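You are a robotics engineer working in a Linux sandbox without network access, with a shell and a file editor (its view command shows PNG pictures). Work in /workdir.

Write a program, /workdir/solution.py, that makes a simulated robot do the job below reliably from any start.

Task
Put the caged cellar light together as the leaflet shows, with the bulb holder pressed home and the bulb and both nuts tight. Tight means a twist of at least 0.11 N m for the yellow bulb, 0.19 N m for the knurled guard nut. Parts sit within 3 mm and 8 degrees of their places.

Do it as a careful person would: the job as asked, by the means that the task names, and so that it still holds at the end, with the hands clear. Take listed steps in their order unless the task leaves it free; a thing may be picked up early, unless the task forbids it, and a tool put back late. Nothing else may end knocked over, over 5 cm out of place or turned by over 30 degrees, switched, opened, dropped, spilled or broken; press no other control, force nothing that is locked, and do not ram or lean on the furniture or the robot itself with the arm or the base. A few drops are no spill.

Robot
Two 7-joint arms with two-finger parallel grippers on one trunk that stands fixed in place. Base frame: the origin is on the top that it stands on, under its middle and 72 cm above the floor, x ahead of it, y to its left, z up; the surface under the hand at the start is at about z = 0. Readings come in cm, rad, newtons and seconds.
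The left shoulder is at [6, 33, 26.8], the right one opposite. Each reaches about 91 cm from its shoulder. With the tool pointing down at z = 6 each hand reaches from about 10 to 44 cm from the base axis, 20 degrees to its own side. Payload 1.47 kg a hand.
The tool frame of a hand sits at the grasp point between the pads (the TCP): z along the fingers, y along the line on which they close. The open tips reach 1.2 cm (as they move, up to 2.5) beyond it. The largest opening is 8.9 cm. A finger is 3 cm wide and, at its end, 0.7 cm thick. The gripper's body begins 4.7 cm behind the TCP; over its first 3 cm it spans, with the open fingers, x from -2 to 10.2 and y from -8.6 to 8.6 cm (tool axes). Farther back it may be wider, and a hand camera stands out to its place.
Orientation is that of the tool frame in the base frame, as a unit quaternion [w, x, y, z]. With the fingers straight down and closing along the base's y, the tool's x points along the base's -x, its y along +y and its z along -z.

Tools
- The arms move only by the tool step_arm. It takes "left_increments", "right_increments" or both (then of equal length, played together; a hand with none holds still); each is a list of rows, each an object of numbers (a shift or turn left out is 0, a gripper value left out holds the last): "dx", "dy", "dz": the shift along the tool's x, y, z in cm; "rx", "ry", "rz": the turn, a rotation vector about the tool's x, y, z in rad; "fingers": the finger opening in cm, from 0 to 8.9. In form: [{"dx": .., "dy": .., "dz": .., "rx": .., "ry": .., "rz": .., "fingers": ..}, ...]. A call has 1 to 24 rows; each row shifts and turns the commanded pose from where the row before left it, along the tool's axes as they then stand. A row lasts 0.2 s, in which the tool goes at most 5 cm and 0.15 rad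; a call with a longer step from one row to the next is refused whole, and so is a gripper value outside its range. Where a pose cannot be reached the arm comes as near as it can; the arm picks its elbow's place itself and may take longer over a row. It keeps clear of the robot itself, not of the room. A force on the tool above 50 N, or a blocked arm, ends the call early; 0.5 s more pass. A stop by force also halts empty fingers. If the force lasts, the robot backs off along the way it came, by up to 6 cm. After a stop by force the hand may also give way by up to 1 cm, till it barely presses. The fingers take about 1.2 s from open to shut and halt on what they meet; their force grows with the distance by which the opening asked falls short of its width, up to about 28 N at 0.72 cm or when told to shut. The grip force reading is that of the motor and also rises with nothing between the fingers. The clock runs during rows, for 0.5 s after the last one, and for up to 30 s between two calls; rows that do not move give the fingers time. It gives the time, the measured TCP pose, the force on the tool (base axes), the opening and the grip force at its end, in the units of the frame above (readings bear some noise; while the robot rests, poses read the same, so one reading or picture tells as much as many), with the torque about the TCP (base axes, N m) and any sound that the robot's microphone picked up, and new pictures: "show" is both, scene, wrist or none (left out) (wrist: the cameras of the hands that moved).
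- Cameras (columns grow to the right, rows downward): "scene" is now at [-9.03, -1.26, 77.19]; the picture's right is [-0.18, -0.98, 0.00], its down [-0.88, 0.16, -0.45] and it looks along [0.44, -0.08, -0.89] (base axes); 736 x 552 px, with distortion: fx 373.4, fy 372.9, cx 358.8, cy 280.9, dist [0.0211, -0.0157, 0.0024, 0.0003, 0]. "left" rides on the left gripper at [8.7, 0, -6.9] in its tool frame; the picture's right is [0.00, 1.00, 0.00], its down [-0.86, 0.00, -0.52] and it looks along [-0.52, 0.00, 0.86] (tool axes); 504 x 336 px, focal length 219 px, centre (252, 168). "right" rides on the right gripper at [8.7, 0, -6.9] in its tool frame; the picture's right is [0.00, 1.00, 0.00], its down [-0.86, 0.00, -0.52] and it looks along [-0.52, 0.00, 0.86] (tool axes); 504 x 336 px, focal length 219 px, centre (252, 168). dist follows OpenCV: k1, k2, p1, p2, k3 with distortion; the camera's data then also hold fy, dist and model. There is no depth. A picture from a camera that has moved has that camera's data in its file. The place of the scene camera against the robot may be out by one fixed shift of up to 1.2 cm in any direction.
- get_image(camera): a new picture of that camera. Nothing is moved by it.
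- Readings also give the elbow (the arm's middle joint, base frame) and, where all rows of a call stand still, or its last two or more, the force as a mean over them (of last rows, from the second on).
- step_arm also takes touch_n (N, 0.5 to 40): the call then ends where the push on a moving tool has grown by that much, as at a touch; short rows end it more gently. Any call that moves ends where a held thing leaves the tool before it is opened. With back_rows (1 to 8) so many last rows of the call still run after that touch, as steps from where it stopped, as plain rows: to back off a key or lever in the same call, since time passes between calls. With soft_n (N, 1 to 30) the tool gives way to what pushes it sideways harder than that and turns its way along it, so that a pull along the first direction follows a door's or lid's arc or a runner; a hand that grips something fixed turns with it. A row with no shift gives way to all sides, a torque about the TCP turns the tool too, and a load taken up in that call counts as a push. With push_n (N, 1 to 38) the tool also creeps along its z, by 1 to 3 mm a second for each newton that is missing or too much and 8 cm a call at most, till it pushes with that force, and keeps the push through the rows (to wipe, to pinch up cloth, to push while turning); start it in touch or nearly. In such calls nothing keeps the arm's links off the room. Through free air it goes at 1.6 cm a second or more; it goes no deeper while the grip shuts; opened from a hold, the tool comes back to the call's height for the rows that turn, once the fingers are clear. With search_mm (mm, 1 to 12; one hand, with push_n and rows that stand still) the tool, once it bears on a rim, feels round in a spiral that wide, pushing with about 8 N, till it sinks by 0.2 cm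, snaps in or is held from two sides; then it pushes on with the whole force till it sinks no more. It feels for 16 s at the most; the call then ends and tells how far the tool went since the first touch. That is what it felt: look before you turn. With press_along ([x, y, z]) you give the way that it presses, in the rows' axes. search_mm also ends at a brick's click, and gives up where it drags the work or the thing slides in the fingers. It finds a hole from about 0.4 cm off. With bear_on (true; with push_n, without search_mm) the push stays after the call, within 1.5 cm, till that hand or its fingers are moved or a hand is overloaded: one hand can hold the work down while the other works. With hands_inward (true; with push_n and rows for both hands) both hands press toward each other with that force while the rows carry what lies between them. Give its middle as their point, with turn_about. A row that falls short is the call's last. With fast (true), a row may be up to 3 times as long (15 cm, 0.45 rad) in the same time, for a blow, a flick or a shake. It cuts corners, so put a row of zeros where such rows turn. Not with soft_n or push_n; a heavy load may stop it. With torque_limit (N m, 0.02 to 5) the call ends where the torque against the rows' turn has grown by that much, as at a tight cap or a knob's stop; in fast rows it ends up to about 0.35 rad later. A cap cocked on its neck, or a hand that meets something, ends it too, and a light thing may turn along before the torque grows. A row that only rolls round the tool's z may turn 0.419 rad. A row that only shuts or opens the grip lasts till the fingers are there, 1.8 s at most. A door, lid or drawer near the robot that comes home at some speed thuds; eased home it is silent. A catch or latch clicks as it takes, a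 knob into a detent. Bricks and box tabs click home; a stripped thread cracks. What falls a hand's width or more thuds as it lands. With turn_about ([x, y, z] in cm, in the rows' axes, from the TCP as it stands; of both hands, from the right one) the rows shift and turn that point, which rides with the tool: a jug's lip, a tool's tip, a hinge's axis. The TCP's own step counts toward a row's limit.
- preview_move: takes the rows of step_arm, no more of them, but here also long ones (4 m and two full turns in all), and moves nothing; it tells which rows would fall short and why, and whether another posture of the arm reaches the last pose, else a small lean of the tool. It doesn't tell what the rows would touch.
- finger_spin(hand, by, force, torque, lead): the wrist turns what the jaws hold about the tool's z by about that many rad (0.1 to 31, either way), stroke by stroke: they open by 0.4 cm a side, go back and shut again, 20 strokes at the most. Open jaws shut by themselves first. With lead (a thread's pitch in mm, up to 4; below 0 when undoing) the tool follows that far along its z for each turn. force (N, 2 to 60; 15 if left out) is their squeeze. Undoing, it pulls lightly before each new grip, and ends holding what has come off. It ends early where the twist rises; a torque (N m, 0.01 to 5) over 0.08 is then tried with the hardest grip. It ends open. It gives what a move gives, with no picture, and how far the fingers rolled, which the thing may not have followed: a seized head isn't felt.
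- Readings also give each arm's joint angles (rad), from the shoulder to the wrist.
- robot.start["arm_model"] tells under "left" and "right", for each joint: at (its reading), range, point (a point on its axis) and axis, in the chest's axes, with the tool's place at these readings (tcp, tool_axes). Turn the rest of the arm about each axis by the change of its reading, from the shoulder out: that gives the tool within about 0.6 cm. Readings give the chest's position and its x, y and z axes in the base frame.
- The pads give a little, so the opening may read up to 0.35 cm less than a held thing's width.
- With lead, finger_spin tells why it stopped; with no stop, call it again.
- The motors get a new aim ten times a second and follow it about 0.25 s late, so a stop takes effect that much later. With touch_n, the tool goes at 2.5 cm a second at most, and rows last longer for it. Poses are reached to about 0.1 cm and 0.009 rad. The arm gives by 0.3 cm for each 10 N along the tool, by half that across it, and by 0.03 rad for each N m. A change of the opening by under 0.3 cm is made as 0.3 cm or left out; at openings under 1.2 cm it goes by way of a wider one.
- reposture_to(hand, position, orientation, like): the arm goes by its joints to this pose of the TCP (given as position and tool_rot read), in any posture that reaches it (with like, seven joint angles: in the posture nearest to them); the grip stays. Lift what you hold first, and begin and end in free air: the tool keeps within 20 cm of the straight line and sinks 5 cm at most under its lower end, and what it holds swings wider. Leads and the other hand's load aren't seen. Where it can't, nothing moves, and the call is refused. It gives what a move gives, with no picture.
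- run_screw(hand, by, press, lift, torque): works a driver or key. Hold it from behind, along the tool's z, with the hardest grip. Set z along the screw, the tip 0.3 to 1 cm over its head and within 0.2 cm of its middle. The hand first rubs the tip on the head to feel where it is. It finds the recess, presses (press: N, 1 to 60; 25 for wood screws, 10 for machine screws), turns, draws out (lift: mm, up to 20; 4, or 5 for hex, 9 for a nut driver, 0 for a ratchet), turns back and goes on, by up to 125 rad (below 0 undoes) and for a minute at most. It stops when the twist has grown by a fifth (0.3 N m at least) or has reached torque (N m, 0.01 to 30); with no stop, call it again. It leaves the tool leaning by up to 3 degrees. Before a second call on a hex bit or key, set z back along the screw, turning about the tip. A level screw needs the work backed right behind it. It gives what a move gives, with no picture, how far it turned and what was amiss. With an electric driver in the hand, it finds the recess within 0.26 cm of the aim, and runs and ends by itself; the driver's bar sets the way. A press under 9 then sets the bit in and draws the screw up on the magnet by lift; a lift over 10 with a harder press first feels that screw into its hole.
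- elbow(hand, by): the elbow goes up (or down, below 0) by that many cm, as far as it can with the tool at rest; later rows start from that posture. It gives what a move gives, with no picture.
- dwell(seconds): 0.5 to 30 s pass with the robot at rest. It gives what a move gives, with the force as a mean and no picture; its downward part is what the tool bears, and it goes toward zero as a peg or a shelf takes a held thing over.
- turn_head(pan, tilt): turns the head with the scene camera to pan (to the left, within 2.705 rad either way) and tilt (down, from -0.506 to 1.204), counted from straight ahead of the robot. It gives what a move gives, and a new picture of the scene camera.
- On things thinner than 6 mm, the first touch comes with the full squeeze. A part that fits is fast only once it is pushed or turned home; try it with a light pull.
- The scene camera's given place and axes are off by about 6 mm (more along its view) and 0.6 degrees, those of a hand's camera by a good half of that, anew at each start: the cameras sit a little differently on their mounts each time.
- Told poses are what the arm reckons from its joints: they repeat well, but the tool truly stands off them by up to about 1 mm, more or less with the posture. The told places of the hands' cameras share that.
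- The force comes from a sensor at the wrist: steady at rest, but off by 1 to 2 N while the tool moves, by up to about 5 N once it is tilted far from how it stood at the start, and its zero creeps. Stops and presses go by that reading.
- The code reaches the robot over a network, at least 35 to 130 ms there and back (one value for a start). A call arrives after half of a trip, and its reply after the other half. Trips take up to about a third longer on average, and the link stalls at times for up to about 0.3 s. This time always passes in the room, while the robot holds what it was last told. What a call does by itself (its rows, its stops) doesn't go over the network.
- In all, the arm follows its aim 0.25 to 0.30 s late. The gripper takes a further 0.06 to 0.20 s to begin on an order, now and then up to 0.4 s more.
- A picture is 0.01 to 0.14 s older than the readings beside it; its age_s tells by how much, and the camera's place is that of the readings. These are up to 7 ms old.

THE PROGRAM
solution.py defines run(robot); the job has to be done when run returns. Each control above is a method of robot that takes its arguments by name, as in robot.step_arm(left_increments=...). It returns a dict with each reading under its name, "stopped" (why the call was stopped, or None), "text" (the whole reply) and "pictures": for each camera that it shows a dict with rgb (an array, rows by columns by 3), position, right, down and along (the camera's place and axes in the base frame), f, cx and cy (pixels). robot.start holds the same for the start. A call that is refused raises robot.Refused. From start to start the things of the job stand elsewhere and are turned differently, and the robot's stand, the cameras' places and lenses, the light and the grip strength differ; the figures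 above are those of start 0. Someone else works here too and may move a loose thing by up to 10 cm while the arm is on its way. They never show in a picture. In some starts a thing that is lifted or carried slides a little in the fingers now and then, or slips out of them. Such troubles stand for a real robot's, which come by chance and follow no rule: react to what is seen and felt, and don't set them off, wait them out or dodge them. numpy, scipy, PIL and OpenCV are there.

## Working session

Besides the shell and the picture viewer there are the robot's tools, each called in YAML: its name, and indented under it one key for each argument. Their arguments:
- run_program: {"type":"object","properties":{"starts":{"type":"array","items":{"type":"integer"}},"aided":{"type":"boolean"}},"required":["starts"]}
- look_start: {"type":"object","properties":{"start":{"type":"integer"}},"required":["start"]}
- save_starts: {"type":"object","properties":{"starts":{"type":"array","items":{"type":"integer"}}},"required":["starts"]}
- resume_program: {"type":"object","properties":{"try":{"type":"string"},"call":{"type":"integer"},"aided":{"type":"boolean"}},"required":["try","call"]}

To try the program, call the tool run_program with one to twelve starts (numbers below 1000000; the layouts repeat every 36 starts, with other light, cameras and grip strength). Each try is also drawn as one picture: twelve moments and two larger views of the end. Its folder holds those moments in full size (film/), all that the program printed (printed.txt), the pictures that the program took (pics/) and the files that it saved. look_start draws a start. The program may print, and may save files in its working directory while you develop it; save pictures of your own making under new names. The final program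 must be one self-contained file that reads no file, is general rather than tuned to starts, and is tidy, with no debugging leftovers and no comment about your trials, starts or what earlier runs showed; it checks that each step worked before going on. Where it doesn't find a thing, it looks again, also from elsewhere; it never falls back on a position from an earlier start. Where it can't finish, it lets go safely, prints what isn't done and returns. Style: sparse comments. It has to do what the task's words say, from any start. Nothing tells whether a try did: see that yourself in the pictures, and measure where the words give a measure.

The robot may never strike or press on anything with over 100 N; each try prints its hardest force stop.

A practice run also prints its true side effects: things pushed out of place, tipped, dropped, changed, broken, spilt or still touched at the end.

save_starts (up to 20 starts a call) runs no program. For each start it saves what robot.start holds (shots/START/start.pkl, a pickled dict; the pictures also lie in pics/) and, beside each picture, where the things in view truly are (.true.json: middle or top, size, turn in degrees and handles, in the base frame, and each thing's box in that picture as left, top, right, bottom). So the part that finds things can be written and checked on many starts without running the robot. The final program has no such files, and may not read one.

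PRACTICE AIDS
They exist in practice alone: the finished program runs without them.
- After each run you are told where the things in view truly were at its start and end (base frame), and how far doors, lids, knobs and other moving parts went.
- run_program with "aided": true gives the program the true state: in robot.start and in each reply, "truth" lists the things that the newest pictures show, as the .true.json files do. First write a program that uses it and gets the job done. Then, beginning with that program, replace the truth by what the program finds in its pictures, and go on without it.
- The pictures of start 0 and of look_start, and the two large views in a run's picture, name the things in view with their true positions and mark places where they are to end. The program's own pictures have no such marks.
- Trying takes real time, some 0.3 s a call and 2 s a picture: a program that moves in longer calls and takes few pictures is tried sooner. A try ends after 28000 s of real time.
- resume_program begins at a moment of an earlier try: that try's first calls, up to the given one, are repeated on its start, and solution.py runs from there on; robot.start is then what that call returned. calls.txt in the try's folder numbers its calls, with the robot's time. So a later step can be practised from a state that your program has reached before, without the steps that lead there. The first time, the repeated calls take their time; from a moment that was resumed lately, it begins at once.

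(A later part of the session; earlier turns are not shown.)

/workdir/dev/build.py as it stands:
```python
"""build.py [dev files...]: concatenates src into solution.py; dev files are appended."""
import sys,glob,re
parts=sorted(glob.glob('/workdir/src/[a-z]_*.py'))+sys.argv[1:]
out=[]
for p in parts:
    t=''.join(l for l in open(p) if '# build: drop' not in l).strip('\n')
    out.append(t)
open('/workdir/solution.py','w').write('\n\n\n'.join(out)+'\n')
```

run_program:
  starts: [0,1,2,3,4,5,6,7,8,9,10,11]
  aided: true

```text
start 0: the program ran to its end; ended at 32 s after 20 calls; force stops 0; side effects: none; picture: runs/012_start0/film.png
truly, at the start (base frame, cm): copper collar middle [42.5, -24.0, 1.6], turned 64.0 degrees; globe gasket middle [26.2, 8.8, 2.3], turned -90.0 degrees; glass globe middle [12.1, -1.1, 3.1], turned 92.0 degrees; wire guard middle [41.1, 7.7, 7.7], turned -144.0 degrees; porcelain bulb holder middle [36.2, -31.0, 4.2], turned -90.0 degrees; yellow bulb middle [45.3, -32.8, 1.7], turned 125.0 degrees; knurled guard nut middle [21.8, -36.7, 2.0], turned -56.0 degrees; knurled guard nut middle [19.9, -22.3, 1.2], turned 94.0 degrees; light base middle [31.8, -16.0, 3.9], turned -90.0 degrees; light parts board middle [31.2, -16.0, 1.6], turned -90.0 degrees; cellar light leaflet middle [63.3, -15.0, 13.3], turned -91.0 degrees
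truly, at the end (base frame, cm): copper collar middle [42.5, -24.0, 1.6], turned 64.0 degrees; globe gasket middle [26.2, 8.8, 2.3], turned -90.0 degrees; glass globe middle [12.1, -1.1, 3.1], turned 92.0 degrees; wire guard middle [41.1, 7.7, 7.7], turned -144.0 degrees; porcelain bulb holder middle [36.2, -31.0, 4.2], turned -90.0 degrees; yellow bulb middle [45.3, -32.8, 1.7], turned 125.0 degrees; knurled guard nut middle [21.8, -36.7, 2.0], turned -56.0 degrees; knurled guard nut middle [19.9, -22.3, 1.2], turned 94.0 degrees; light base middle [31.8, -16.0, 3.9], turned -90.0 degrees; light parts board middle [31.2, -16.0, 1.6], turned -90.0 degrees; cellar light leaflet middle [63.3, -15.0, 13.3], turned -91.0 degrees; projector base middle [29.3, 56.7, 5.9], turned -90.0 degrees; fan cap middle [25.5, 36.4, 1.6], turned -90.0 degrees; fan wheel middle [31.5, 35.3, 2.2], turned -90.0 degrees; slide carrier middle [37.0, 34.3, 3.3], turned 0.0 degrees; knurled hood nut middle [26.5, 30.6, 1.8], turned -90.0 degrees
left (4, 18, 0) 0.3 [-1. 20. 25.] 0.02 3.8 0.7
left (-12, 12, 0) 0.34 [-1. 21. 20.] 0.07 5.9 0.8
left (0, 0, 3) 0.62 [-5.  5. 24.] 0.01 9.0 1.0
left (0, 0, 3) 0.26 [ 2.  4. 24.] 0.02 15.1 1.1
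right (5, -20, 0) 3.44 [  9. -17.  25.] 0.01 25.7 2.4
right (-10, -20, 0) 0.16 [  1. -18.  23.] 0.0 27.5 2.5
right (0, 0, 3) 0.9 [-3. -2. 25.] 0.01 29.3 2.5
right (0, 0, 3) 0.32 [ 2. -3. 24.] 0.01 31.8 2.6

start 1: the program ran to its end; ended at 36 s after 18 calls; force stops 0; side effects: none; picture: runs/012_start1/film.png
truly, at the start (base frame, cm): copper collar middle [19.9, -31.0, 1.6], turned 143.0 degrees; globe gasket middle [26.2, 13.8, 2.3], turned -90.0 degrees; glass globe middle [45.3, -5.6, 6.1], turned -144.0 degrees; wire guard middle [40.5, 13.8, 7.7], turned 94.0 degrees; porcelain bulb holder middle [36.2, -26.0, 4.2], turned -90.0 degrees; yellow bulb middle [42.9, -40.5, 1.7], turned -60.0 degrees; knurled guard nut middle [27.2, -37.9, 2.0], turned 165.0 degrees; knurled guard nut middle [18.6, -21.3, 0.8], turned -73.0 degrees; light base middle [31.8, -11.0, 3.9], turned -90.0 degrees; cellar light leaflet middle [61.5, -13.1, 13.3], turned -91.0 degrees; light parts board middle [31.2, -11.0, 1.6], turned -90.0 degrees
truly, at the end (base frame, cm): copper collar middle [19.9, -31.0, 1.6], turned 143.0 degrees; globe gasket middle [26.2, 13.8, 2.3], turned -90.0 degrees; glass globe middle [45.3, -5.6, 6.1], turned -144.0 degrees; wire guard middle [40.5, 13.8, 7.7], turned 94.0 degrees; porcelain bulb holder middle [36.2, -26.0, 4.2], turned -90.0 degrees; yellow bulb middle [42.9, -40.5, 1.7], turned -60.0 degrees; knurled guard nut middle [27.2, -37.9, 2.0], turned 165.0 degrees; knurled guard nut middle [18.6, -21.3, 0.8], turned -73.0 degrees; light base middle [31.8, -11.0, 3.9], turned -90.0 degrees; light parts board middle [31.2, -11.0, 1.6], turned -90.0 degrees; cellar light leaflet middle [61.5, -13.1,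 13.3], turned -91.0 degrees; fan cap middle [25.5, 41.4, 1.6], turned -90.0 degrees; fan wheel middle [31.5, 40.3, 2.2], turned -90.0 degrees; slide carrier middle [37.0, 39.3, 3.3], turned 0.0 degrees; projector base middle [29.3, 61.7, 5.9], turned -90.0 degrees; projector lamp middle [34.8, 31.3, 4.6], turned -90.0 degrees
left (4, 18, 0) 0.32 [-1. 20. 25.] 0.02 3.7 0.6
left (-12, 12, 0) 0.37 [-7. 14. 25.] 0.08 9.2 0.7
left (0, 0, 3) 0.42 [-5.  5. 23.] 0.04 14.7 0.9
left (0, 0, 3) 0.24 [ 2.  3. 24.] 0.17 20.8 1.0
right (5, -20, 0) 3.61 [  9. -17.  25.] 0.03 30.5 2.3
right (-10, -20, 0) 0.16 [  1. -18.  23.] 0.02 32.2 2.4
right (0, 0, 3) 0.9 [-2. -3. 25.] 0.01 33.7 2.5
right (0, 0, 3) 0.26 [ 2. -3. 24.] 0.03 35.8 2.6

start 2: the program ran to its end; ended at 37 s after 18 calls; force stops 0; side effects: none; picture: runs/012_start2/film.png
truly, at the start (base frame, cm): copper collar middle [18.8, -12.5, 1.4], turned -99.0 degrees; globe gasket middle [26.2, 13.8, 2.3], turned -90.0 degrees; glass globe middle [16.5, -1.7, 5.6], turned 8.0 degrees; wire guard middle [43.3, 10.8, 7.4], turned -136.0 degrees; porcelain bulb holder middle [36.2, -26.0, 4.2], turned -90.0 degrees; yellow bulb middle [49.0, -3.5, 1.8], turned -125.0 degrees; knurled guard nut middle [17.7, -21.8, 0.8], turned -178.0 degrees; knurled guard nut middle [19.2, -34.8, 0.8], turned 131.0 degrees; light base middle [31.8, -11.0, 3.9], turned -90.0 degrees; light parts board middle [31.2, -11.0, 1.6], turned -90.0 degrees; cellar light leaflet middle [62.3, -10.1, 13.3], turned -89.0 degrees; barrel holder middle [44.0, 31.3, 4.0], turned -90.0 degrees; projector lamp middle [34.8, 31.3, 4.6], turned -90.0 degrees
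truly, at the end (base frame, cm): copper collar middle [18.8, -12.5, 1.4], turned -99.0 degrees; globe gasket middle [26.2, 13.8, 2.3], turned -90.0 degrees; glass globe middle [16.5, -1.7, 5.6], turned 8.0 degrees; wire guard middle [43.3, 10.8, 7.4], turned -136.0 degrees; porcelain bulb holder middle [36.2, -26.0, 4.2], turned -90.0 degrees; yellow bulb middle [49.0, -3.5, 1.8], turned -125.0 degrees; knurled guard nut middle [17.7, -21.8, 0.8], turned -178.0 degrees; knurled guard nut middle [19.2, -34.8, 0.8], turned 131.0 degrees; light base middle [31.8, -11.0, 3.9], turned -90.0 degrees; light parts board middle [31.2, -11.0, 1.6], turned -90.0 degrees; cellar light leaflet middle [62.3, -10.1, 13.3], turned -89.0 degrees; fan cap middle [25.5, 41.4, 1.6], turned -90.0 degrees; fan wheel middle [31.5, 40.3, 2.2], turned -90.0 degrees; slide carrier middle [37.0, 39.3, 3.3], turned 0.0 degrees; projector base middle [29.3, 61.7, 5.9], turned -90.0 degrees; projector lamp middle [34.8, 31.3, 4.6], turned -90.0 degrees
left (4, 18, 0) 0.31 [-1. 20. 25.] 0.02 3.7 0.8
left (-12, 12, 0) 0.37 [-7. 14. 25.] 0.08 9.3 1.0
left (0, 0, 3) 0.42 [-5.  5. 24.] 0.02 15.0 1.1
left (0, 0, 3) 0.24 [ 2.  3. 24.] 0.1 21.2 1.2
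right (5, -20, 0) 3.61 [  9. -17.  25.] 0.0 31.1 2.6
right (-10, -20, 0) 0.16 [  1. -18.  23.] 0.02 32.9 2.7
right (0, 0, 3) 0.9 [-2. -3. 25.] 0.0 34.5 2.8
right (0, 0, 3) 0.26 [ 2. -3. 25.] 0.03 36.8 2.9

start 3: the program ran to its end; ended at 33 s after 19 calls; force stops 0; side effects: none; picture: runs/012_start3/film.png
truly, at the start (base frame, cm): copper collar middle [21.9, 7.4, 2.0], turned -137.0 degrees; globe gasket middle [26.2, 18.8, 2.3], turned -90.0 degrees; glass globe middle [39.7, 17.8, 6.8], turned -91.0 degrees; wire guard middle [45.5, -0.5, 6.5], turned 71.0 degrees; porcelain bulb holder middle [36.2, -21.0, 4.2], turned -90.0 degrees; yellow bulb middle [48.6, -20.1, 1.8], turned 130.0 degrees; knurled guard nut middle [43.8, -27.1, 0.8], turned -28.0 degrees; knurled guard nut middle [16.5, -25.3, 0.8], turned 119.0 degrees; light base middle [31.8, -6.0, 3.9], turned -90.0 degrees; light parts board middle [31.2, -6.0, 1.6], turned -90.0 degrees; projector lamp middle [34.8, 36.3, 4.6], turned -90.0 degrees; barrel holder middle [44.0, 36.3, 4.0], turned -90.0 degrees; cellar light leaflet middle [63.4, -6.0, 13.3], turned -90.0 degrees; knurled hood nut middle [26.5, 35.0, 1.8], turned -90.0 degrees; projector parts board middle [36.0, 40.8, 1.4], turned -90.0 degrees; knurled hood nut middle [26.5, 40.6, 1.8], turned -90.0 degrees
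truly, at the end (base frame, cm): copper collar middle [21.9, 7.4, 2.0], turned -137.0 degrees; globe gasket middle [26.2, 18.8, 2.3], turned -90.0 degrees; glass globe middle [39.7, 17.8, 6.8], turned -91.0 degrees; wire guard middle [45.5, -0.5, 6.5], turned 71.0 degrees; porcelain bulb holder middle [36.2, -21.0, 4.2], turned -90.0 degrees; yellow bulb middle [48.6, -20.1, 1.8], turned 130.0 degrees; knurled guard nut middle [43.8, -27.1, 0.8], turned -28.0 degrees; knurled guard nut middle [16.5, -25.3, 0.8], turned 119.0 degrees; light base middle [31.8, -6.0, 3.9], turned -90.0 degrees; light parts board middle [31.2, -6.0, 1.6], turned -90.0 degrees; cellar light leaflet middle [63.4, -6.0, 13.3], turned -90.0 degrees; projector lamp middle [34.8, 36.3, 4.6], turned -90.0 degrees; fan cap middle [25.5, 46.4, 1.6], turned -90.0 degrees; slide carrier middle [37.0, 44.3, 3.3], turned 0.0 degrees; fan wheel middle [31.5, 45.3, 2.2], turned -90.0 degrees; knurled hood nut middle [26.5, 40.6, 1.8], turned -90.0 degrees
left (4, 18, 0) 0.34 [-1. 20. 25.] -0.0 3.8 0.7
left (-12, 12, 0) 0.38 [-1. 21. 20.] 0.04 6.0 0.8
left (0, 0, 3) 0.28 [-7.  2. 24.] 0.01 9.1 0.9
left (0, 0, 3) 0.22 [ 2.  3. 24.] 0.08 14.8 1.1
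right (5, -20, 0) 3.54 [  8. -24.  25.] 0.02 23.1 2.4
right (-10, -20, 0) 0.3 [ -3. -28.  23.] 0.04 25.4 2.5
right (0, 0, 3) 0.58 [-7. -2. 24.] -0.0 28.1 2.6
right (0, 0, 3) 0.39 [ 3. -3. 25.] 0.05 33.0 2.8

start 4: the program ran to its end; ended at 30 s after 19 calls; force stops 0; side effects: none; picture: runs/012_start4/film.png
truly, at the start (base frame, cm): copper collar middle [19.5, -42.2, 1.5], turned -12.0 degrees; globe gasket middle [26.2, 3.8, 2.3], turned -90.0 degrees; glass globe middle [16.8, 6.3, 5.6], turned -16.0 degrees; wire guard middle [37.7, 0.8, 7.7], turned 76.0 degrees; porcelain bulb holder middle [36.2, -36.0, 4.2], turned -90.0 degrees; yellow bulb middle [31.7, -47.1, 3.0], turned -55.0 degrees; knurled guard nut middle [18.2, -48.7, 0.8], turned 142.0 degrees; knurled guard nut middle [20.2, -18.9, 1.1], turned -152.0 degrees; light base middle [31.8, -21.0, 3.9], turned -90.0 degrees; light parts board middle [31.2, -21.0, 1.6], turned -90.0 degrees; cellar light leaflet middle [54.9, -31.2, 13.3], turned -87.0 degrees; projector lamp middle [34.8, 21.3, 4.6], turned -90.0 degrees; barrel holder middle [44.0, 21.3, 4.0], turned -90.0 degrees; knurled hood nut middle [26.5, 20.0, 1.8], turned -90.0 degrees; projector parts board middle [36.0, 25.8, 1.4], turned -90.0 degrees; knurled hood nut middle [26.5, 25.6, 1.8], turned -90.0 degrees
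truly, at the end (base frame, cm): copper collar middle [19.5, -42.2, 1.5], turned -12.0 degrees; globe gasket middle [26.2, 3.8, 2.3], turned -90.0 degrees; glass globe middle [16.8, 6.3, 5.6], turned -16.0 degrees; wire guard middle [37.7, 0.8, 7.7], turned 76.0 degrees; porcelain bulb holder middle [36.2, -36.0, 4.2], turned -90.0 degrees; yellow bulb middle [31.7, -47.1, 3.0], turned -55.0 degrees; knurled guard nut middle [18.2, -48.7, 0.8], turned 142.0 degrees; knurled guard nut middle [20.2, -18.9, 1.1], turned -152.0 degrees; light base middle [31.8, -21.0, 3.9], turned -90.0 degrees; light parts board middle [31.2, -21.0, 1.6], turned -90.0 degrees; cellar light leaflet middle [54.9, -31.2, 13.3], turned -87.0 degrees; projector base middle [29.3, 51.7, 5.9], turned -90.0 degrees; fan cap middle [25.5, 31.4, 1.6], turned -90.0 degrees; brass-framed lens middle [29.5, 72.3, 3.7], turned -90.0 degrees; fan wheel middle [31.5, 30.3, 2.2], turned -90.0 degrees; slide carrier middle [37.0, 29.3, 3.3], turned 0.0 degrees
left (4, 18, 0) 0.19 [-1. 20. 25.] 0.0 4.3 0.8
left (-12, 12, 0) 0.3 [-7. 14. 25.] 0.08 9.8 0.9
left (0, 0, 3) 0.75 [-6.  8. 22.] 0.05 13.3 1.0
left (0, 0, 3) 0.19 [-0. 10. 22.] 0.02 15.3 1.1
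right (5, -20, 0) 3.39 [  9. -17.  25.] 0.01 23.6 2.4
right (-10, -20, 0) 0.16 [  1. -18.  23.] -0.0 25.4 2.5
right (0, 0, 3) 0.84 [-3. -2. 25.] -0.0 27.2 2.6
right (0, 0, 3) 0.33 [ 3. -3. 24.] 0.03 30.0 2.7

start 5: the program ran to its end; ended at 37 s after 18 calls; force stops 0; side effects: none; picture: runs/012_start5/film.png
truly, at the start (base frame, cm): copper collar middle [20.3, -37.1, 1.7], turned 114.0 degrees; globe gasket middle [26.2, 13.8, 2.3], turned -90.0 degrees; glass globe middle [22.6, 3.2, 6.8], turned -17.0 degrees; wire guard middle [38.6, 12.2, 7.7], turned 78.0 degrees; porcelain bulb holder middle [36.2, -26.0, 4.2], turned -90.0 degrees; yellow bulb middle [14.6, -2.4, 1.8], turned 63.0 degrees; knurled guard nut middle [42.2, -26.6, 1.1], turned -50.0 degrees; knurled guard nut middle [19.0, -19.5, 0.8], turned -139.0 degrees; light base middle [31.8, -11.0, 3.9], turned -90.0 degrees; cellar light leaflet middle [58.8, -13.4, 13.3], turned -96.0 degrees; light parts board middle [31.2, -11.0, 1.6], turned -90.0 degrees
truly, at the end (base frame, cm): copper collar middle [20.3, -37.1, 1.7], turned 114.0 degrees; globe gasket middle [26.2, 13.8, 2.3], turned -90.0 degrees; glass globe middle [22.6, 3.2, 6.8], turned -17.0 degrees; wire guard middle [38.6, 12.2, 7.7], turned 78.0 degrees; porcelain bulb holder middle [36.2, -26.0, 4.2], turned -90.0 degrees; yellow bulb middle [14.6, -2.4, 1.8], turned 63.0 degrees; knurled guard nut middle [42.2, -26.6, 1.1], turned -50.0 degrees; knurled guard nut middle [19.0, -19.5, 0.8], turned -139.0 degrees; light base middle [31.8, -11.0, 3.9], turned -90.0 degrees; light parts board middle [31.2, -11.0, 1.6], turned -90.0 degrees; cellar light leaflet middle [58.8, -13.4, 13.3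], turned -96.0 degrees; fan cap middle [25.5, 41.4, 1.6], turned -90.0 degrees; fan wheel middle [31.5, 40.3, 2.2], turned -90.0 degrees; slide carrier middle [37.0, 39.3, 3.3], turned 0.0 degrees; projector base middle [29.3, 61.7, 5.9], turned -90.0 degrees; projector lamp middle [34.8, 31.3, 4.6], turned -90.0 degrees
left (4, 18, 0) 0.32 [-1. 20. 25.] 0.02 3.6 0.5
left (-12, 12, 0) 0.37 [-7. 14. 25.] 0.08 9.2 0.7
left (0, 0, 3) 0.47 [-5.  5. 23.] 0.03 14.8 0.8
left (0, 0, 3) 0.24 [ 2.  3. 24.] 0.12 20.9 1.0
right (5, -20, 0) 3.62 [  9. -17.  25.] -0.0 30.8 2.2
right (-10, -20, 0) 0.16 [  1. -18.  23.] 0.02 32.5 2.3
right (0, 0, 3) 0.9 [-2. -3. 25.] 0.01 34.1 2.4
right (0, 0, 3) 0.26 [ 2. -3. 24.] 0.03 36.4 2.5

start 6: the program ran to its end; ended at 37 s after 18 calls; force stops 0; side effects: none; picture: runs/012_start6/film.png
truly, at the start (base frame, cm): copper collar middle [39.9, -26.5, 0.8], turned 20.0 degrees; globe gasket middle [21.2, 13.8, 2.3], turned -90.0 degrees; glass globe middle [12.0, -15.7, 6.1], turned 9.0 degrees; wire guard middle [41.0, 8.4, 7.0], turned -66.0 degrees; porcelain bulb holder middle [31.2, -26.0, 4.2], turned -90.0 degrees; yellow bulb middle [26.2, -37.6, 3.0], turned 160.0 degrees; knurled guard nut middle [35.6, -7.0, 2.0], turned 134.0 degrees; knurled guard nut middle [39.5, -38.7, 0.8], turned -60.0 degrees; cellar light leaflet middle [58.4, -11.0, 13.3], turned -90.0 degrees; light base middle [26.8, -11.0, 3.9], turned -90.0 degrees; light parts board middle [26.2, -11.0, 1.6], turned -90.0 degrees; barrel holder middle [39.0, 31.3, 4.0], turned -90.0 degrees; projector lamp middle [29.8, 31.3, 4.6], turned -90.0 degrees
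truly, at the end (base frame, cm): copper collar middle [39.9, -26.5, 0.8], turned 20.0 degrees; globe gasket middle [21.2, 13.8, 2.3], turned -90.0 degrees; glass globe middle [12.0, -15.7, 6.1], turned 9.0 degrees; wire guard middle [41.0, 8.4, 7.0], turned -66.0 degrees; porcelain bulb holder middle [31.2, -26.0, 4.2], turned -90.0 degrees; yellow bulb middle [26.2, -37.6, 3.0], turned 160.0 degrees; knurled guard nut middle [35.6, -7.0, 2.0], turned 134.0 degrees; knurled guard nut middle [39.5, -38.7, 0.8], turned -60.0 degrees; light base middle [26.8, -11.0, 3.9], turned -90.0 degrees; light parts board middle [26.2, -11.0, 1.6], turned -90.0 degrees; cellar light leaflet middle [58.4, -11.0, 13.3], turned -90.0 degrees; slide carrier middle [32.0, 39.3, 3.3], turned 0.0 degrees; fan wheel middle [26.5, 40.3, 2.2], turned -90.0 degrees; lens barrel middle [39.7, 39.6, 3.6], turned -90.0 degrees; projector base middle [24.3, 61.7, 5.9], turned -90.0 degrees; projector lamp middle [29.8, 31.3, 4.6], turned -90.0 degrees
left (4, 18, 0) 0.36 [-1. 20. 25.] 0.02 3.9 0.6
left (-12, 12, 0) 0.33 [ 2. 17. 20.] 0.06 5.7 0.7
left (0, 0, 3) 0.58 [-5.  5. 24.] 0.01 7.6 0.8
left (0, 0, 3) 0.24 [ 2.  4. 24.] 0.08 13.7 1.0
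right (5, -20, 0) 3.67 [  9. -17.  25.] 0.02 23.8 2.4
right (-10, -20, 0) 0.18 [  1. -18.  23.] 0.01 25.5 2.5
right (0, 0, 3) 0.99 [-3. -1. 25.] 0.02 31.7 2.6
right (0, 0, 3) 0.41 [ 3. -3. 24.] 0.05 37.1 2.7

start 7: the program ran to its end; ended at 36 s after 18 calls; force stops 0; side effects: none; picture: runs/012_start7/film.png
truly, at the start (base frame, cm): copper collar middle [20.8, 4.0, 1.9], turned -7.0 degrees; globe gasket middle [26.2, 13.8, 2.3], turned -90.0 degrees; glass globe middle [17.6, -24.1, 6.2], turned 4.0 degrees; wire guard middle [40.5, 14.8, 7.7], turned 158.0 degrees; porcelain bulb holder middle [36.2, -26.0, 4.2], turned -90.0 degrees; yellow bulb middle [30.2, -33.7, 3.0], turned -26.0 degrees; knurled guard nut middle [40.8, -37.1, 2.0], turned 0.0 degrees; knurled guard nut middle [44.8, -13.7, 0.8], turned -151.0 degrees; light base middle [31.8, -11.0, 3.9], turned -90.0 degrees; light parts board middle [31.2, -11.0, 1.6], turned -90.0 degrees; cellar light leaflet middle [59.0, -19.1, 13.3], turned -90.0 degrees
truly, at the end (base frame, cm): copper collar middle [20.8, 4.0, 1.9], turned -7.0 degrees; globe gasket middle [26.2, 13.8, 2.3], turned -90.0 degrees; glass globe middle [17.6, -24.1, 6.2], turned 4.0 degrees; wire guard middle [40.5, 14.8, 7.7], turned 158.0 degrees; porcelain bulb holder middle [36.2, -26.0, 4.2], turned -90.0 degrees; yellow bulb middle [30.2, -33.7, 3.0], turned -26.0 degrees; knurled guard nut middle [40.8, -37.1, 2.0], turned 0.0 degrees; knurled guard nut middle [44.8, -13.7, 0.8], turned -151.0 degrees; light base middle [31.8, -11.0, 3.9], turned -90.0 degrees; light parts board middle [31.2, -11.0, 1.6], turned -90.0 degrees; cellar light leaflet middle [59.0, -19.1, 13.3], turned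 -90.0 degrees; fan cap middle [25.5, 41.4, 1.6], turned -90.0 degrees; fan wheel middle [31.5, 40.3, 2.2], turned -90.0 degrees; slide carrier middle [37.0, 39.3, 3.3], turned 0.0 degrees; projector base middle [29.3, 61.7, 5.9], turned -90.0 degrees; projector lamp middle [34.8, 31.3, 4.6], turned -90.0 degrees
left (4, 18, 0) 0.32 [-1. 20. 25.] 0.02 3.7 0.7
left (-12, 12, 0) 0.37 [-7. 14. 25.] 0.08 9.1 0.9
left (0, 0, 3) 0.43 [-5.  4. 24.] 0.02 14.6 1.0
left (0, 0, 3) 0.24 [ 2.  3. 24.] 0.12 20.7 1.1
right (5, -20, 0) 3.61 [  9. -17.  25.] 0.02 30.4 2.4
right (-10, -20, 0) 0.16 [  1. -18.  23.] 0.02 32.0 2.5
right (0, 0, 3) 0.9 [-2. -3. 25.] 0.0 33.5 2.6
right (0, 0, 3) 0.26 [ 2. -3. 24.] 0.02 35.6 2.7

start 8: the program ran to its end; ended at 40 s after 18 calls; force stops 0; side effects: none; picture: runs/012_start8/film.png
truly, at the start (base frame, cm): copper collar middle [40.4, -19.4, 0.8], turned 100.0 degrees; globe gasket middle [21.2, 18.8, 2.3], turned -90.0 degrees; glass globe middle [21.2, 9.0, 6.8], turned -90.0 degrees; wire guard middle [37.8, 14.8, 7.5], turned 40.0 degrees; porcelain bulb holder middle [31.2, -21.0, 4.2], turned -90.0 degrees; yellow bulb middle [18.5, -22.2, 2.9], turned 73.0 degrees; knurled guard nut middle [14.0, 2.9, 0.8], turned 77.0 degrees; knurled guard nut middle [37.9, -33.1, 0.8], turned -72.0 degrees; cellar light leaflet middle [58.4, -6.0, 13.3], turned -90.0 degrees; light base middle [26.8, -6.0, 3.9], turned -90.0 degrees; light parts board middle [26.2, -6.0, 1.6], turned -90.0 degrees; barrel holder middle [39.0, 36.3, 4.0], turned -90.0 degrees; projector lamp middle [29.8, 36.3, 4.6], turned -90.0 degrees
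truly, at the end (base frame, cm): copper collar middle [40.4, -19.4, 0.8], turned 100.0 degrees; globe gasket middle [21.2, 18.8, 2.3], turned -90.0 degrees; glass globe middle [21.2, 9.0, 6.8], turned -90.0 degrees; wire guard middle [37.8, 14.8, 7.5], turned 40.0 degrees; porcelain bulb holder middle [31.2, -21.0, 4.2], turned -90.0 degrees; yellow bulb middle [18.5, -22.2, 2.9], turned 73.0 degrees; knurled guard nut middle [14.0, 2.9, 0.8], turned 77.0 degrees; knurled guard nut middle [37.9, -33.1, 0.8], turned -72.0 degrees; light base middle [26.8, -6.0, 3.9], turned -90.0 degrees; light parts board middle [26.2, -6.0, 1.6], turned -90.0 degrees; cellar light leaflet middle [58.4, -6.0, 13.3], turned -90.0 degrees; slide carrier middle [32.0, 44.3, 3.3], turned 0.0 degrees; projector lamp middle [29.8, 36.3, 4.6], turned -90.0 degrees; lens barrel middle [39.7, 44.7, 3.6], turned -90.0 degrees; fan wheel middle [26.5, 45.3, 2.2], turned -90.0 degrees; barrel holder middle [39.0, 36.3, 4.0], turned -90.0 degrees
left (4, 18, 0) 0.38 [-1. 20. 25.] 0.0 4.4 0.7
left (-12, 12, 0) 0.38 [-1. 21. 20.] 0.03 6.5 0.8
left (0, 0, 3) 0.61 [-3.  1. 25.] 0.01 8.7 0.9
left (0, 0, 3) 0.2 [ 2.  3. 24.] 0.09 14.3 1.0
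right (5, -20, 0) 3.55 [  8. -24.  25.] 0.01 22.7 2.3
right (-10, -20, 0) 0.37 [  1. -18.  23.] 0.09 28.6 2.4
right (0, 0, 3) 0.79 [-7. -2. 24.] -0.0 34.5 2.5
right (0, 0, 3) 0.4 [ 3. -3. 24.] 0.05 39.5 2.7

start 9: the program ran to its end; ended at 37 s after 18 calls; force stops 0; side effects: none; picture: runs/012_start9/film.png
truly, at the start (base frame, cm): copper collar middle [45.9, -28.6, 0.8], turned -105.0 degrees; globe gasket middle [26.2, 13.8, 2.3], turned -90.0 degrees; glass globe middle [22.2, 4.2, 6.8], turned -28.0 degrees; wire guard middle [18.0, -16.5, 7.2], turned 90.0 degrees; porcelain bulb holder middle [36.2, -26.0, 4.2], turned -90.0 degrees; yellow bulb middle [28.2, -37.1, 3.0], turned 168.0 degrees; knurled guard nut middle [30.0, -42.3, 0.8], turned 14.0 degrees; knurled guard nut middle [19.6, -38.1, 1.2], turned -96.0 degrees; light base middle [31.8, -11.0, 3.9], turned -90.0 degrees; light parts board middle [31.2, -11.0, 1.6], turned -90.0 degrees; cellar light leaflet middle [62.4, -16.7, 13.3], turned -93.0 degrees
truly, at the end (base frame, cm): copper collar middle [45.9, -28.6, 0.8], turned -105.0 degrees; globe gasket middle [26.2, 13.8, 2.3], turned -90.0 degrees; glass globe middle [22.2, 4.2, 6.8], turned -28.0 degrees; wire guard middle [18.0, -16.5, 7.2], turned 90.0 degrees; porcelain bulb holder middle [36.2, -26.0, 4.2], turned -90.0 degrees; yellow bulb middle [28.2, -37.1, 3.0], turned 168.0 degrees; knurled guard nut middle [30.0, -42.3, 0.8], turned 14.0 degrees; knurled guard nut middle [19.6, -38.1, 1.2], turned -96.0 degrees; light base middle [31.8, -11.0, 3.9], turned -90.0 degrees; light parts board middle [31.2, -11.0, 1.6], turned -90.0 degrees; cellar light leaflet middle [62.4, -16.7, 13.3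], turned -93.0 degrees; fan cap middle [25.5, 41.4, 1.6], turned -90.0 degrees; fan wheel middle [31.5, 40.3, 2.2], turned -90.0 degrees; slide carrier middle [37.0, 39.3, 3.3], turned 0.0 degrees; projector base middle [29.3, 61.7, 5.9], turned -90.0 degrees; projector lamp middle [34.8, 31.3, 4.6], turned -90.0 degrees
left (4, 18, 0) 0.33 [-1. 20. 25.] 0.02 4.3 0.6
left (-12, 12, 0) 0.37 [-7. 14. 25.] 0.07 9.8 0.7
left (0, 0, 3) 0.43 [-5.  5. 23.] 0.02 15.5 0.8
left (0, 0, 3) 0.24 [ 2.  3. 25.] 0.12 21.8 1.0
right (5, -20, 0) 3.61 [  9. -17.  25.] 0.02 31.6 2.3
right (-10, -20, 0) 0.16 [  1. -18.  23.] 0.02 33.4 2.4
right (0, 0, 3) 0.9 [-2. -3. 25.] 0.0 35.0 2.5
right (0, 0, 3) 0.26 [ 2. -3. 24.] 0.03 37.2 2.6

start 10: the program ran to its end; ended at 31 s after 20 calls; force stops 0; side effects: none; picture: runs/012_start10/film.png
truly, at the start (base frame, cm): copper collar middle [13.6, 0.9, 0.8], turned -38.0 degrees; globe gasket middle [21.2, 18.8, 2.3], turned -90.0 degrees; glass globe middle [39.8, -7.8, 6.2], turned -167.0 degrees; wire guard middle [40.2, 14.0, 7.1], turned -108.0 degrees; porcelain bulb holder middle [31.2, -21.0, 4.2], turned -90.0 degrees; yellow bulb middle [41.7, -22.1, 1.8], turned -20.0 degrees; knurled guard nut middle [12.4, -16.4, 0.8], turned 77.0 degrees; knurled guard nut middle [25.0, -32.5, 2.0], turned 46.0 degrees; cellar light leaflet middle [57.7, -1.8, 13.3], turned -92.0 degrees; light base middle [26.8, -6.0, 3.9], turned -90.0 degrees; light parts board middle [26.2, -6.0, 1.6], turned -90.0 degrees
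truly, at the end (base frame, cm): copper collar middle [13.6, 0.9, 0.8], turned -38.0 degrees; globe gasket middle [21.2, 18.8, 2.3], turned -90.0 degrees; glass globe middle [39.8, -7.8, 6.2], turned -167.0 degrees; wire guard middle [40.2, 14.0, 7.1], turned -108.0 degrees; porcelain bulb holder middle [31.2, -21.0, 4.2], turned -90.0 degrees; yellow bulb middle [41.7, -22.1, 1.8], turned -20.0 degrees; knurled guard nut middle [12.4, -16.4, 0.8], turned 77.0 degrees; knurled guard nut middle [25.0, -32.5, 2.0], turned 46.0 degrees; light base middle [26.8, -6.0, 3.9], turned -90.0 degrees; light parts board middle [26.2, -6.0, 1.6], turned -90.0 degrees; cellar light leaflet middle [57.7, -1.8, 13.3], turned -92.0 degrees; slide carrier middle [32.0, 44.3, 3.3], turned 0.0 degrees; projector lamp middle [29.8, 36.3, 4.6], turned -90.0 degrees; fan wheel middle [26.5, 45.3, 2.2], turned -90.0 degrees; lens barrel middle [39.7, 44.6, 3.6], turned -90.0 degrees; barrel holder middle [39.0, 36.3, 4.0], turned -90.0 degrees
left (4, 18, 0) 0.42 [-1. 20. 25.] 0.0 4.0 0.6
left (-12, 12, 0) 0.38 [-1. 21. 20.] 0.03 6.1 0.7
left (0, 0, 3) 0.65 [-5.  5. 24.] 0.03 9.1 0.8
left (0, 0, 3) 0.23 [ 7. 11. 19.] 0.01 12.1 0.9
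right (5, -20, 0) 3.65 [  3. -15.  25.] 0.03 18.9 2.2
right (-10, -20, 0) 0.2 [  1. -18.  23.] 0.02 20.2 2.3
right (0, 0, 3) 0.81 [-7. -2. 23.] 0.0 26.0 2.4
right (0, 0, 3) 0.4 [ 3. -3. 24.] 0.05 31.0 2.6

start 11: the program ran to its end; ended at 31 s after 19 calls; force stops 0; side effects: none; picture: runs/012_start11/film.png
truly, at the start (base frame, cm): copper collar middle [17.2, -25.4, 0.8], turned 33.0 degrees; globe gasket middle [26.2, 13.8, 2.3], turned -90.0 degrees; glass globe middle [12.2, -15.0, 3.2], turned -93.0 degrees; wire guard middle [41.1, 6.7, 7.7], turned -12.0 degrees; porcelain bulb holder middle [36.2, -26.0, 4.2], turned -90.0 degrees; yellow bulb middle [48.1, -21.5, 1.8], turned 40.0 degrees; knurled guard nut middle [31.6, -39.0, 2.0], turned 39.0 degrees; knurled guard nut middle [43.9, -40.7, 0.8], turned -166.0 degrees; light base middle [31.8, -11.0, 3.9], turned -90.0 degrees; light parts board middle [31.2, -11.0, 1.6], turned -90.0 degrees; cellar light leaflet middle [62.7, -15.7, 13.3], turned -88.0 degrees
truly, at the end (base frame, cm): copper collar middle [17.2, -25.4, 0.8], turned 33.0 degrees; globe gasket middle [26.2, 13.8, 2.3], turned -90.0 degrees; glass globe middle [12.2, -15.0, 3.2], turned -93.0 degrees; wire guard middle [41.1, 6.7, 7.7], turned -12.0 degrees; porcelain bulb holder middle [36.2, -26.0, 4.2], turned -90.0 degrees; yellow bulb middle [48.1, -21.5, 1.8], turned 40.0 degrees; knurled guard nut middle [31.6, -39.0, 2.0], turned 39.0 degrees; knurled guard nut middle [43.9, -40.7, 0.8], turned -166.0 degrees; light base middle [31.8, -11.0, 3.9], turned -90.0 degrees; light parts board middle [31.2, -11.0, 1.6], turned -90.0 degrees; cellar light leaflet middle [62.7, -15.7, 13.3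], turned -88.0 degrees; fan cap middle [25.5, 41.4, 1.6], turned -90.0 degrees; fan wheel middle [31.5, 40.3, 2.2], turned -90.0 degrees; slide carrier middle [37.0, 39.3, 3.3], turned 0.0 degrees; projector base middle [29.3, 61.8, 5.9], turned -90.0 degrees; projector lamp middle [34.8, 31.3, 4.6], turned -90.0 degrees
left (4, 18, 0) 0.32 [-1. 20. 25.] 0.01 4.3 0.7
left (-12, 12, 0) 0.37 [-1. 21. 20.] 0.03 6.6 0.8
left (0, 0, 3) 0.32 [-5.  4. 24.] 0.01 9.7 0.9
left (0, 0, 3) 0.24 [ 2.  4. 24.] 0.15 15.8 1.1
right (5, -20, 0) 3.61 [  9. -17.  25.] 0.02 25.7 2.4
right (-10, -20, 0) 0.16 [  1. -18.  23.] 0.02 27.4 2.5
right (0, 0, 3) 0.9 [-2. -3. 25.] 0.01 29.0 2.6
right (0, 0, 3) 0.26 [ 2. -3. 24.] 0.03 31.2 2.7
```

```bash
cd /workdir; sed -i 's/; print(arm.side,tg.*; shoot(arm)/; shoot(arm)/' dev/survey0.py; python3 dev/build.py dev/survey0.py; tail -4 solution.py
```

```text
            p=b+tg
            q,c=arm.viewpoint(p+np.array([(0,0,0.2),(3,0,.2),(-3,0,.2),(0,3,.2),(0,-3,.2)])+(0,0,3.7 if tg[2] else 1.3),d,e,az)
            arm.travel(q); shoot(arm)
    pickle.dump(log,open('log.pkl','wb'))
```

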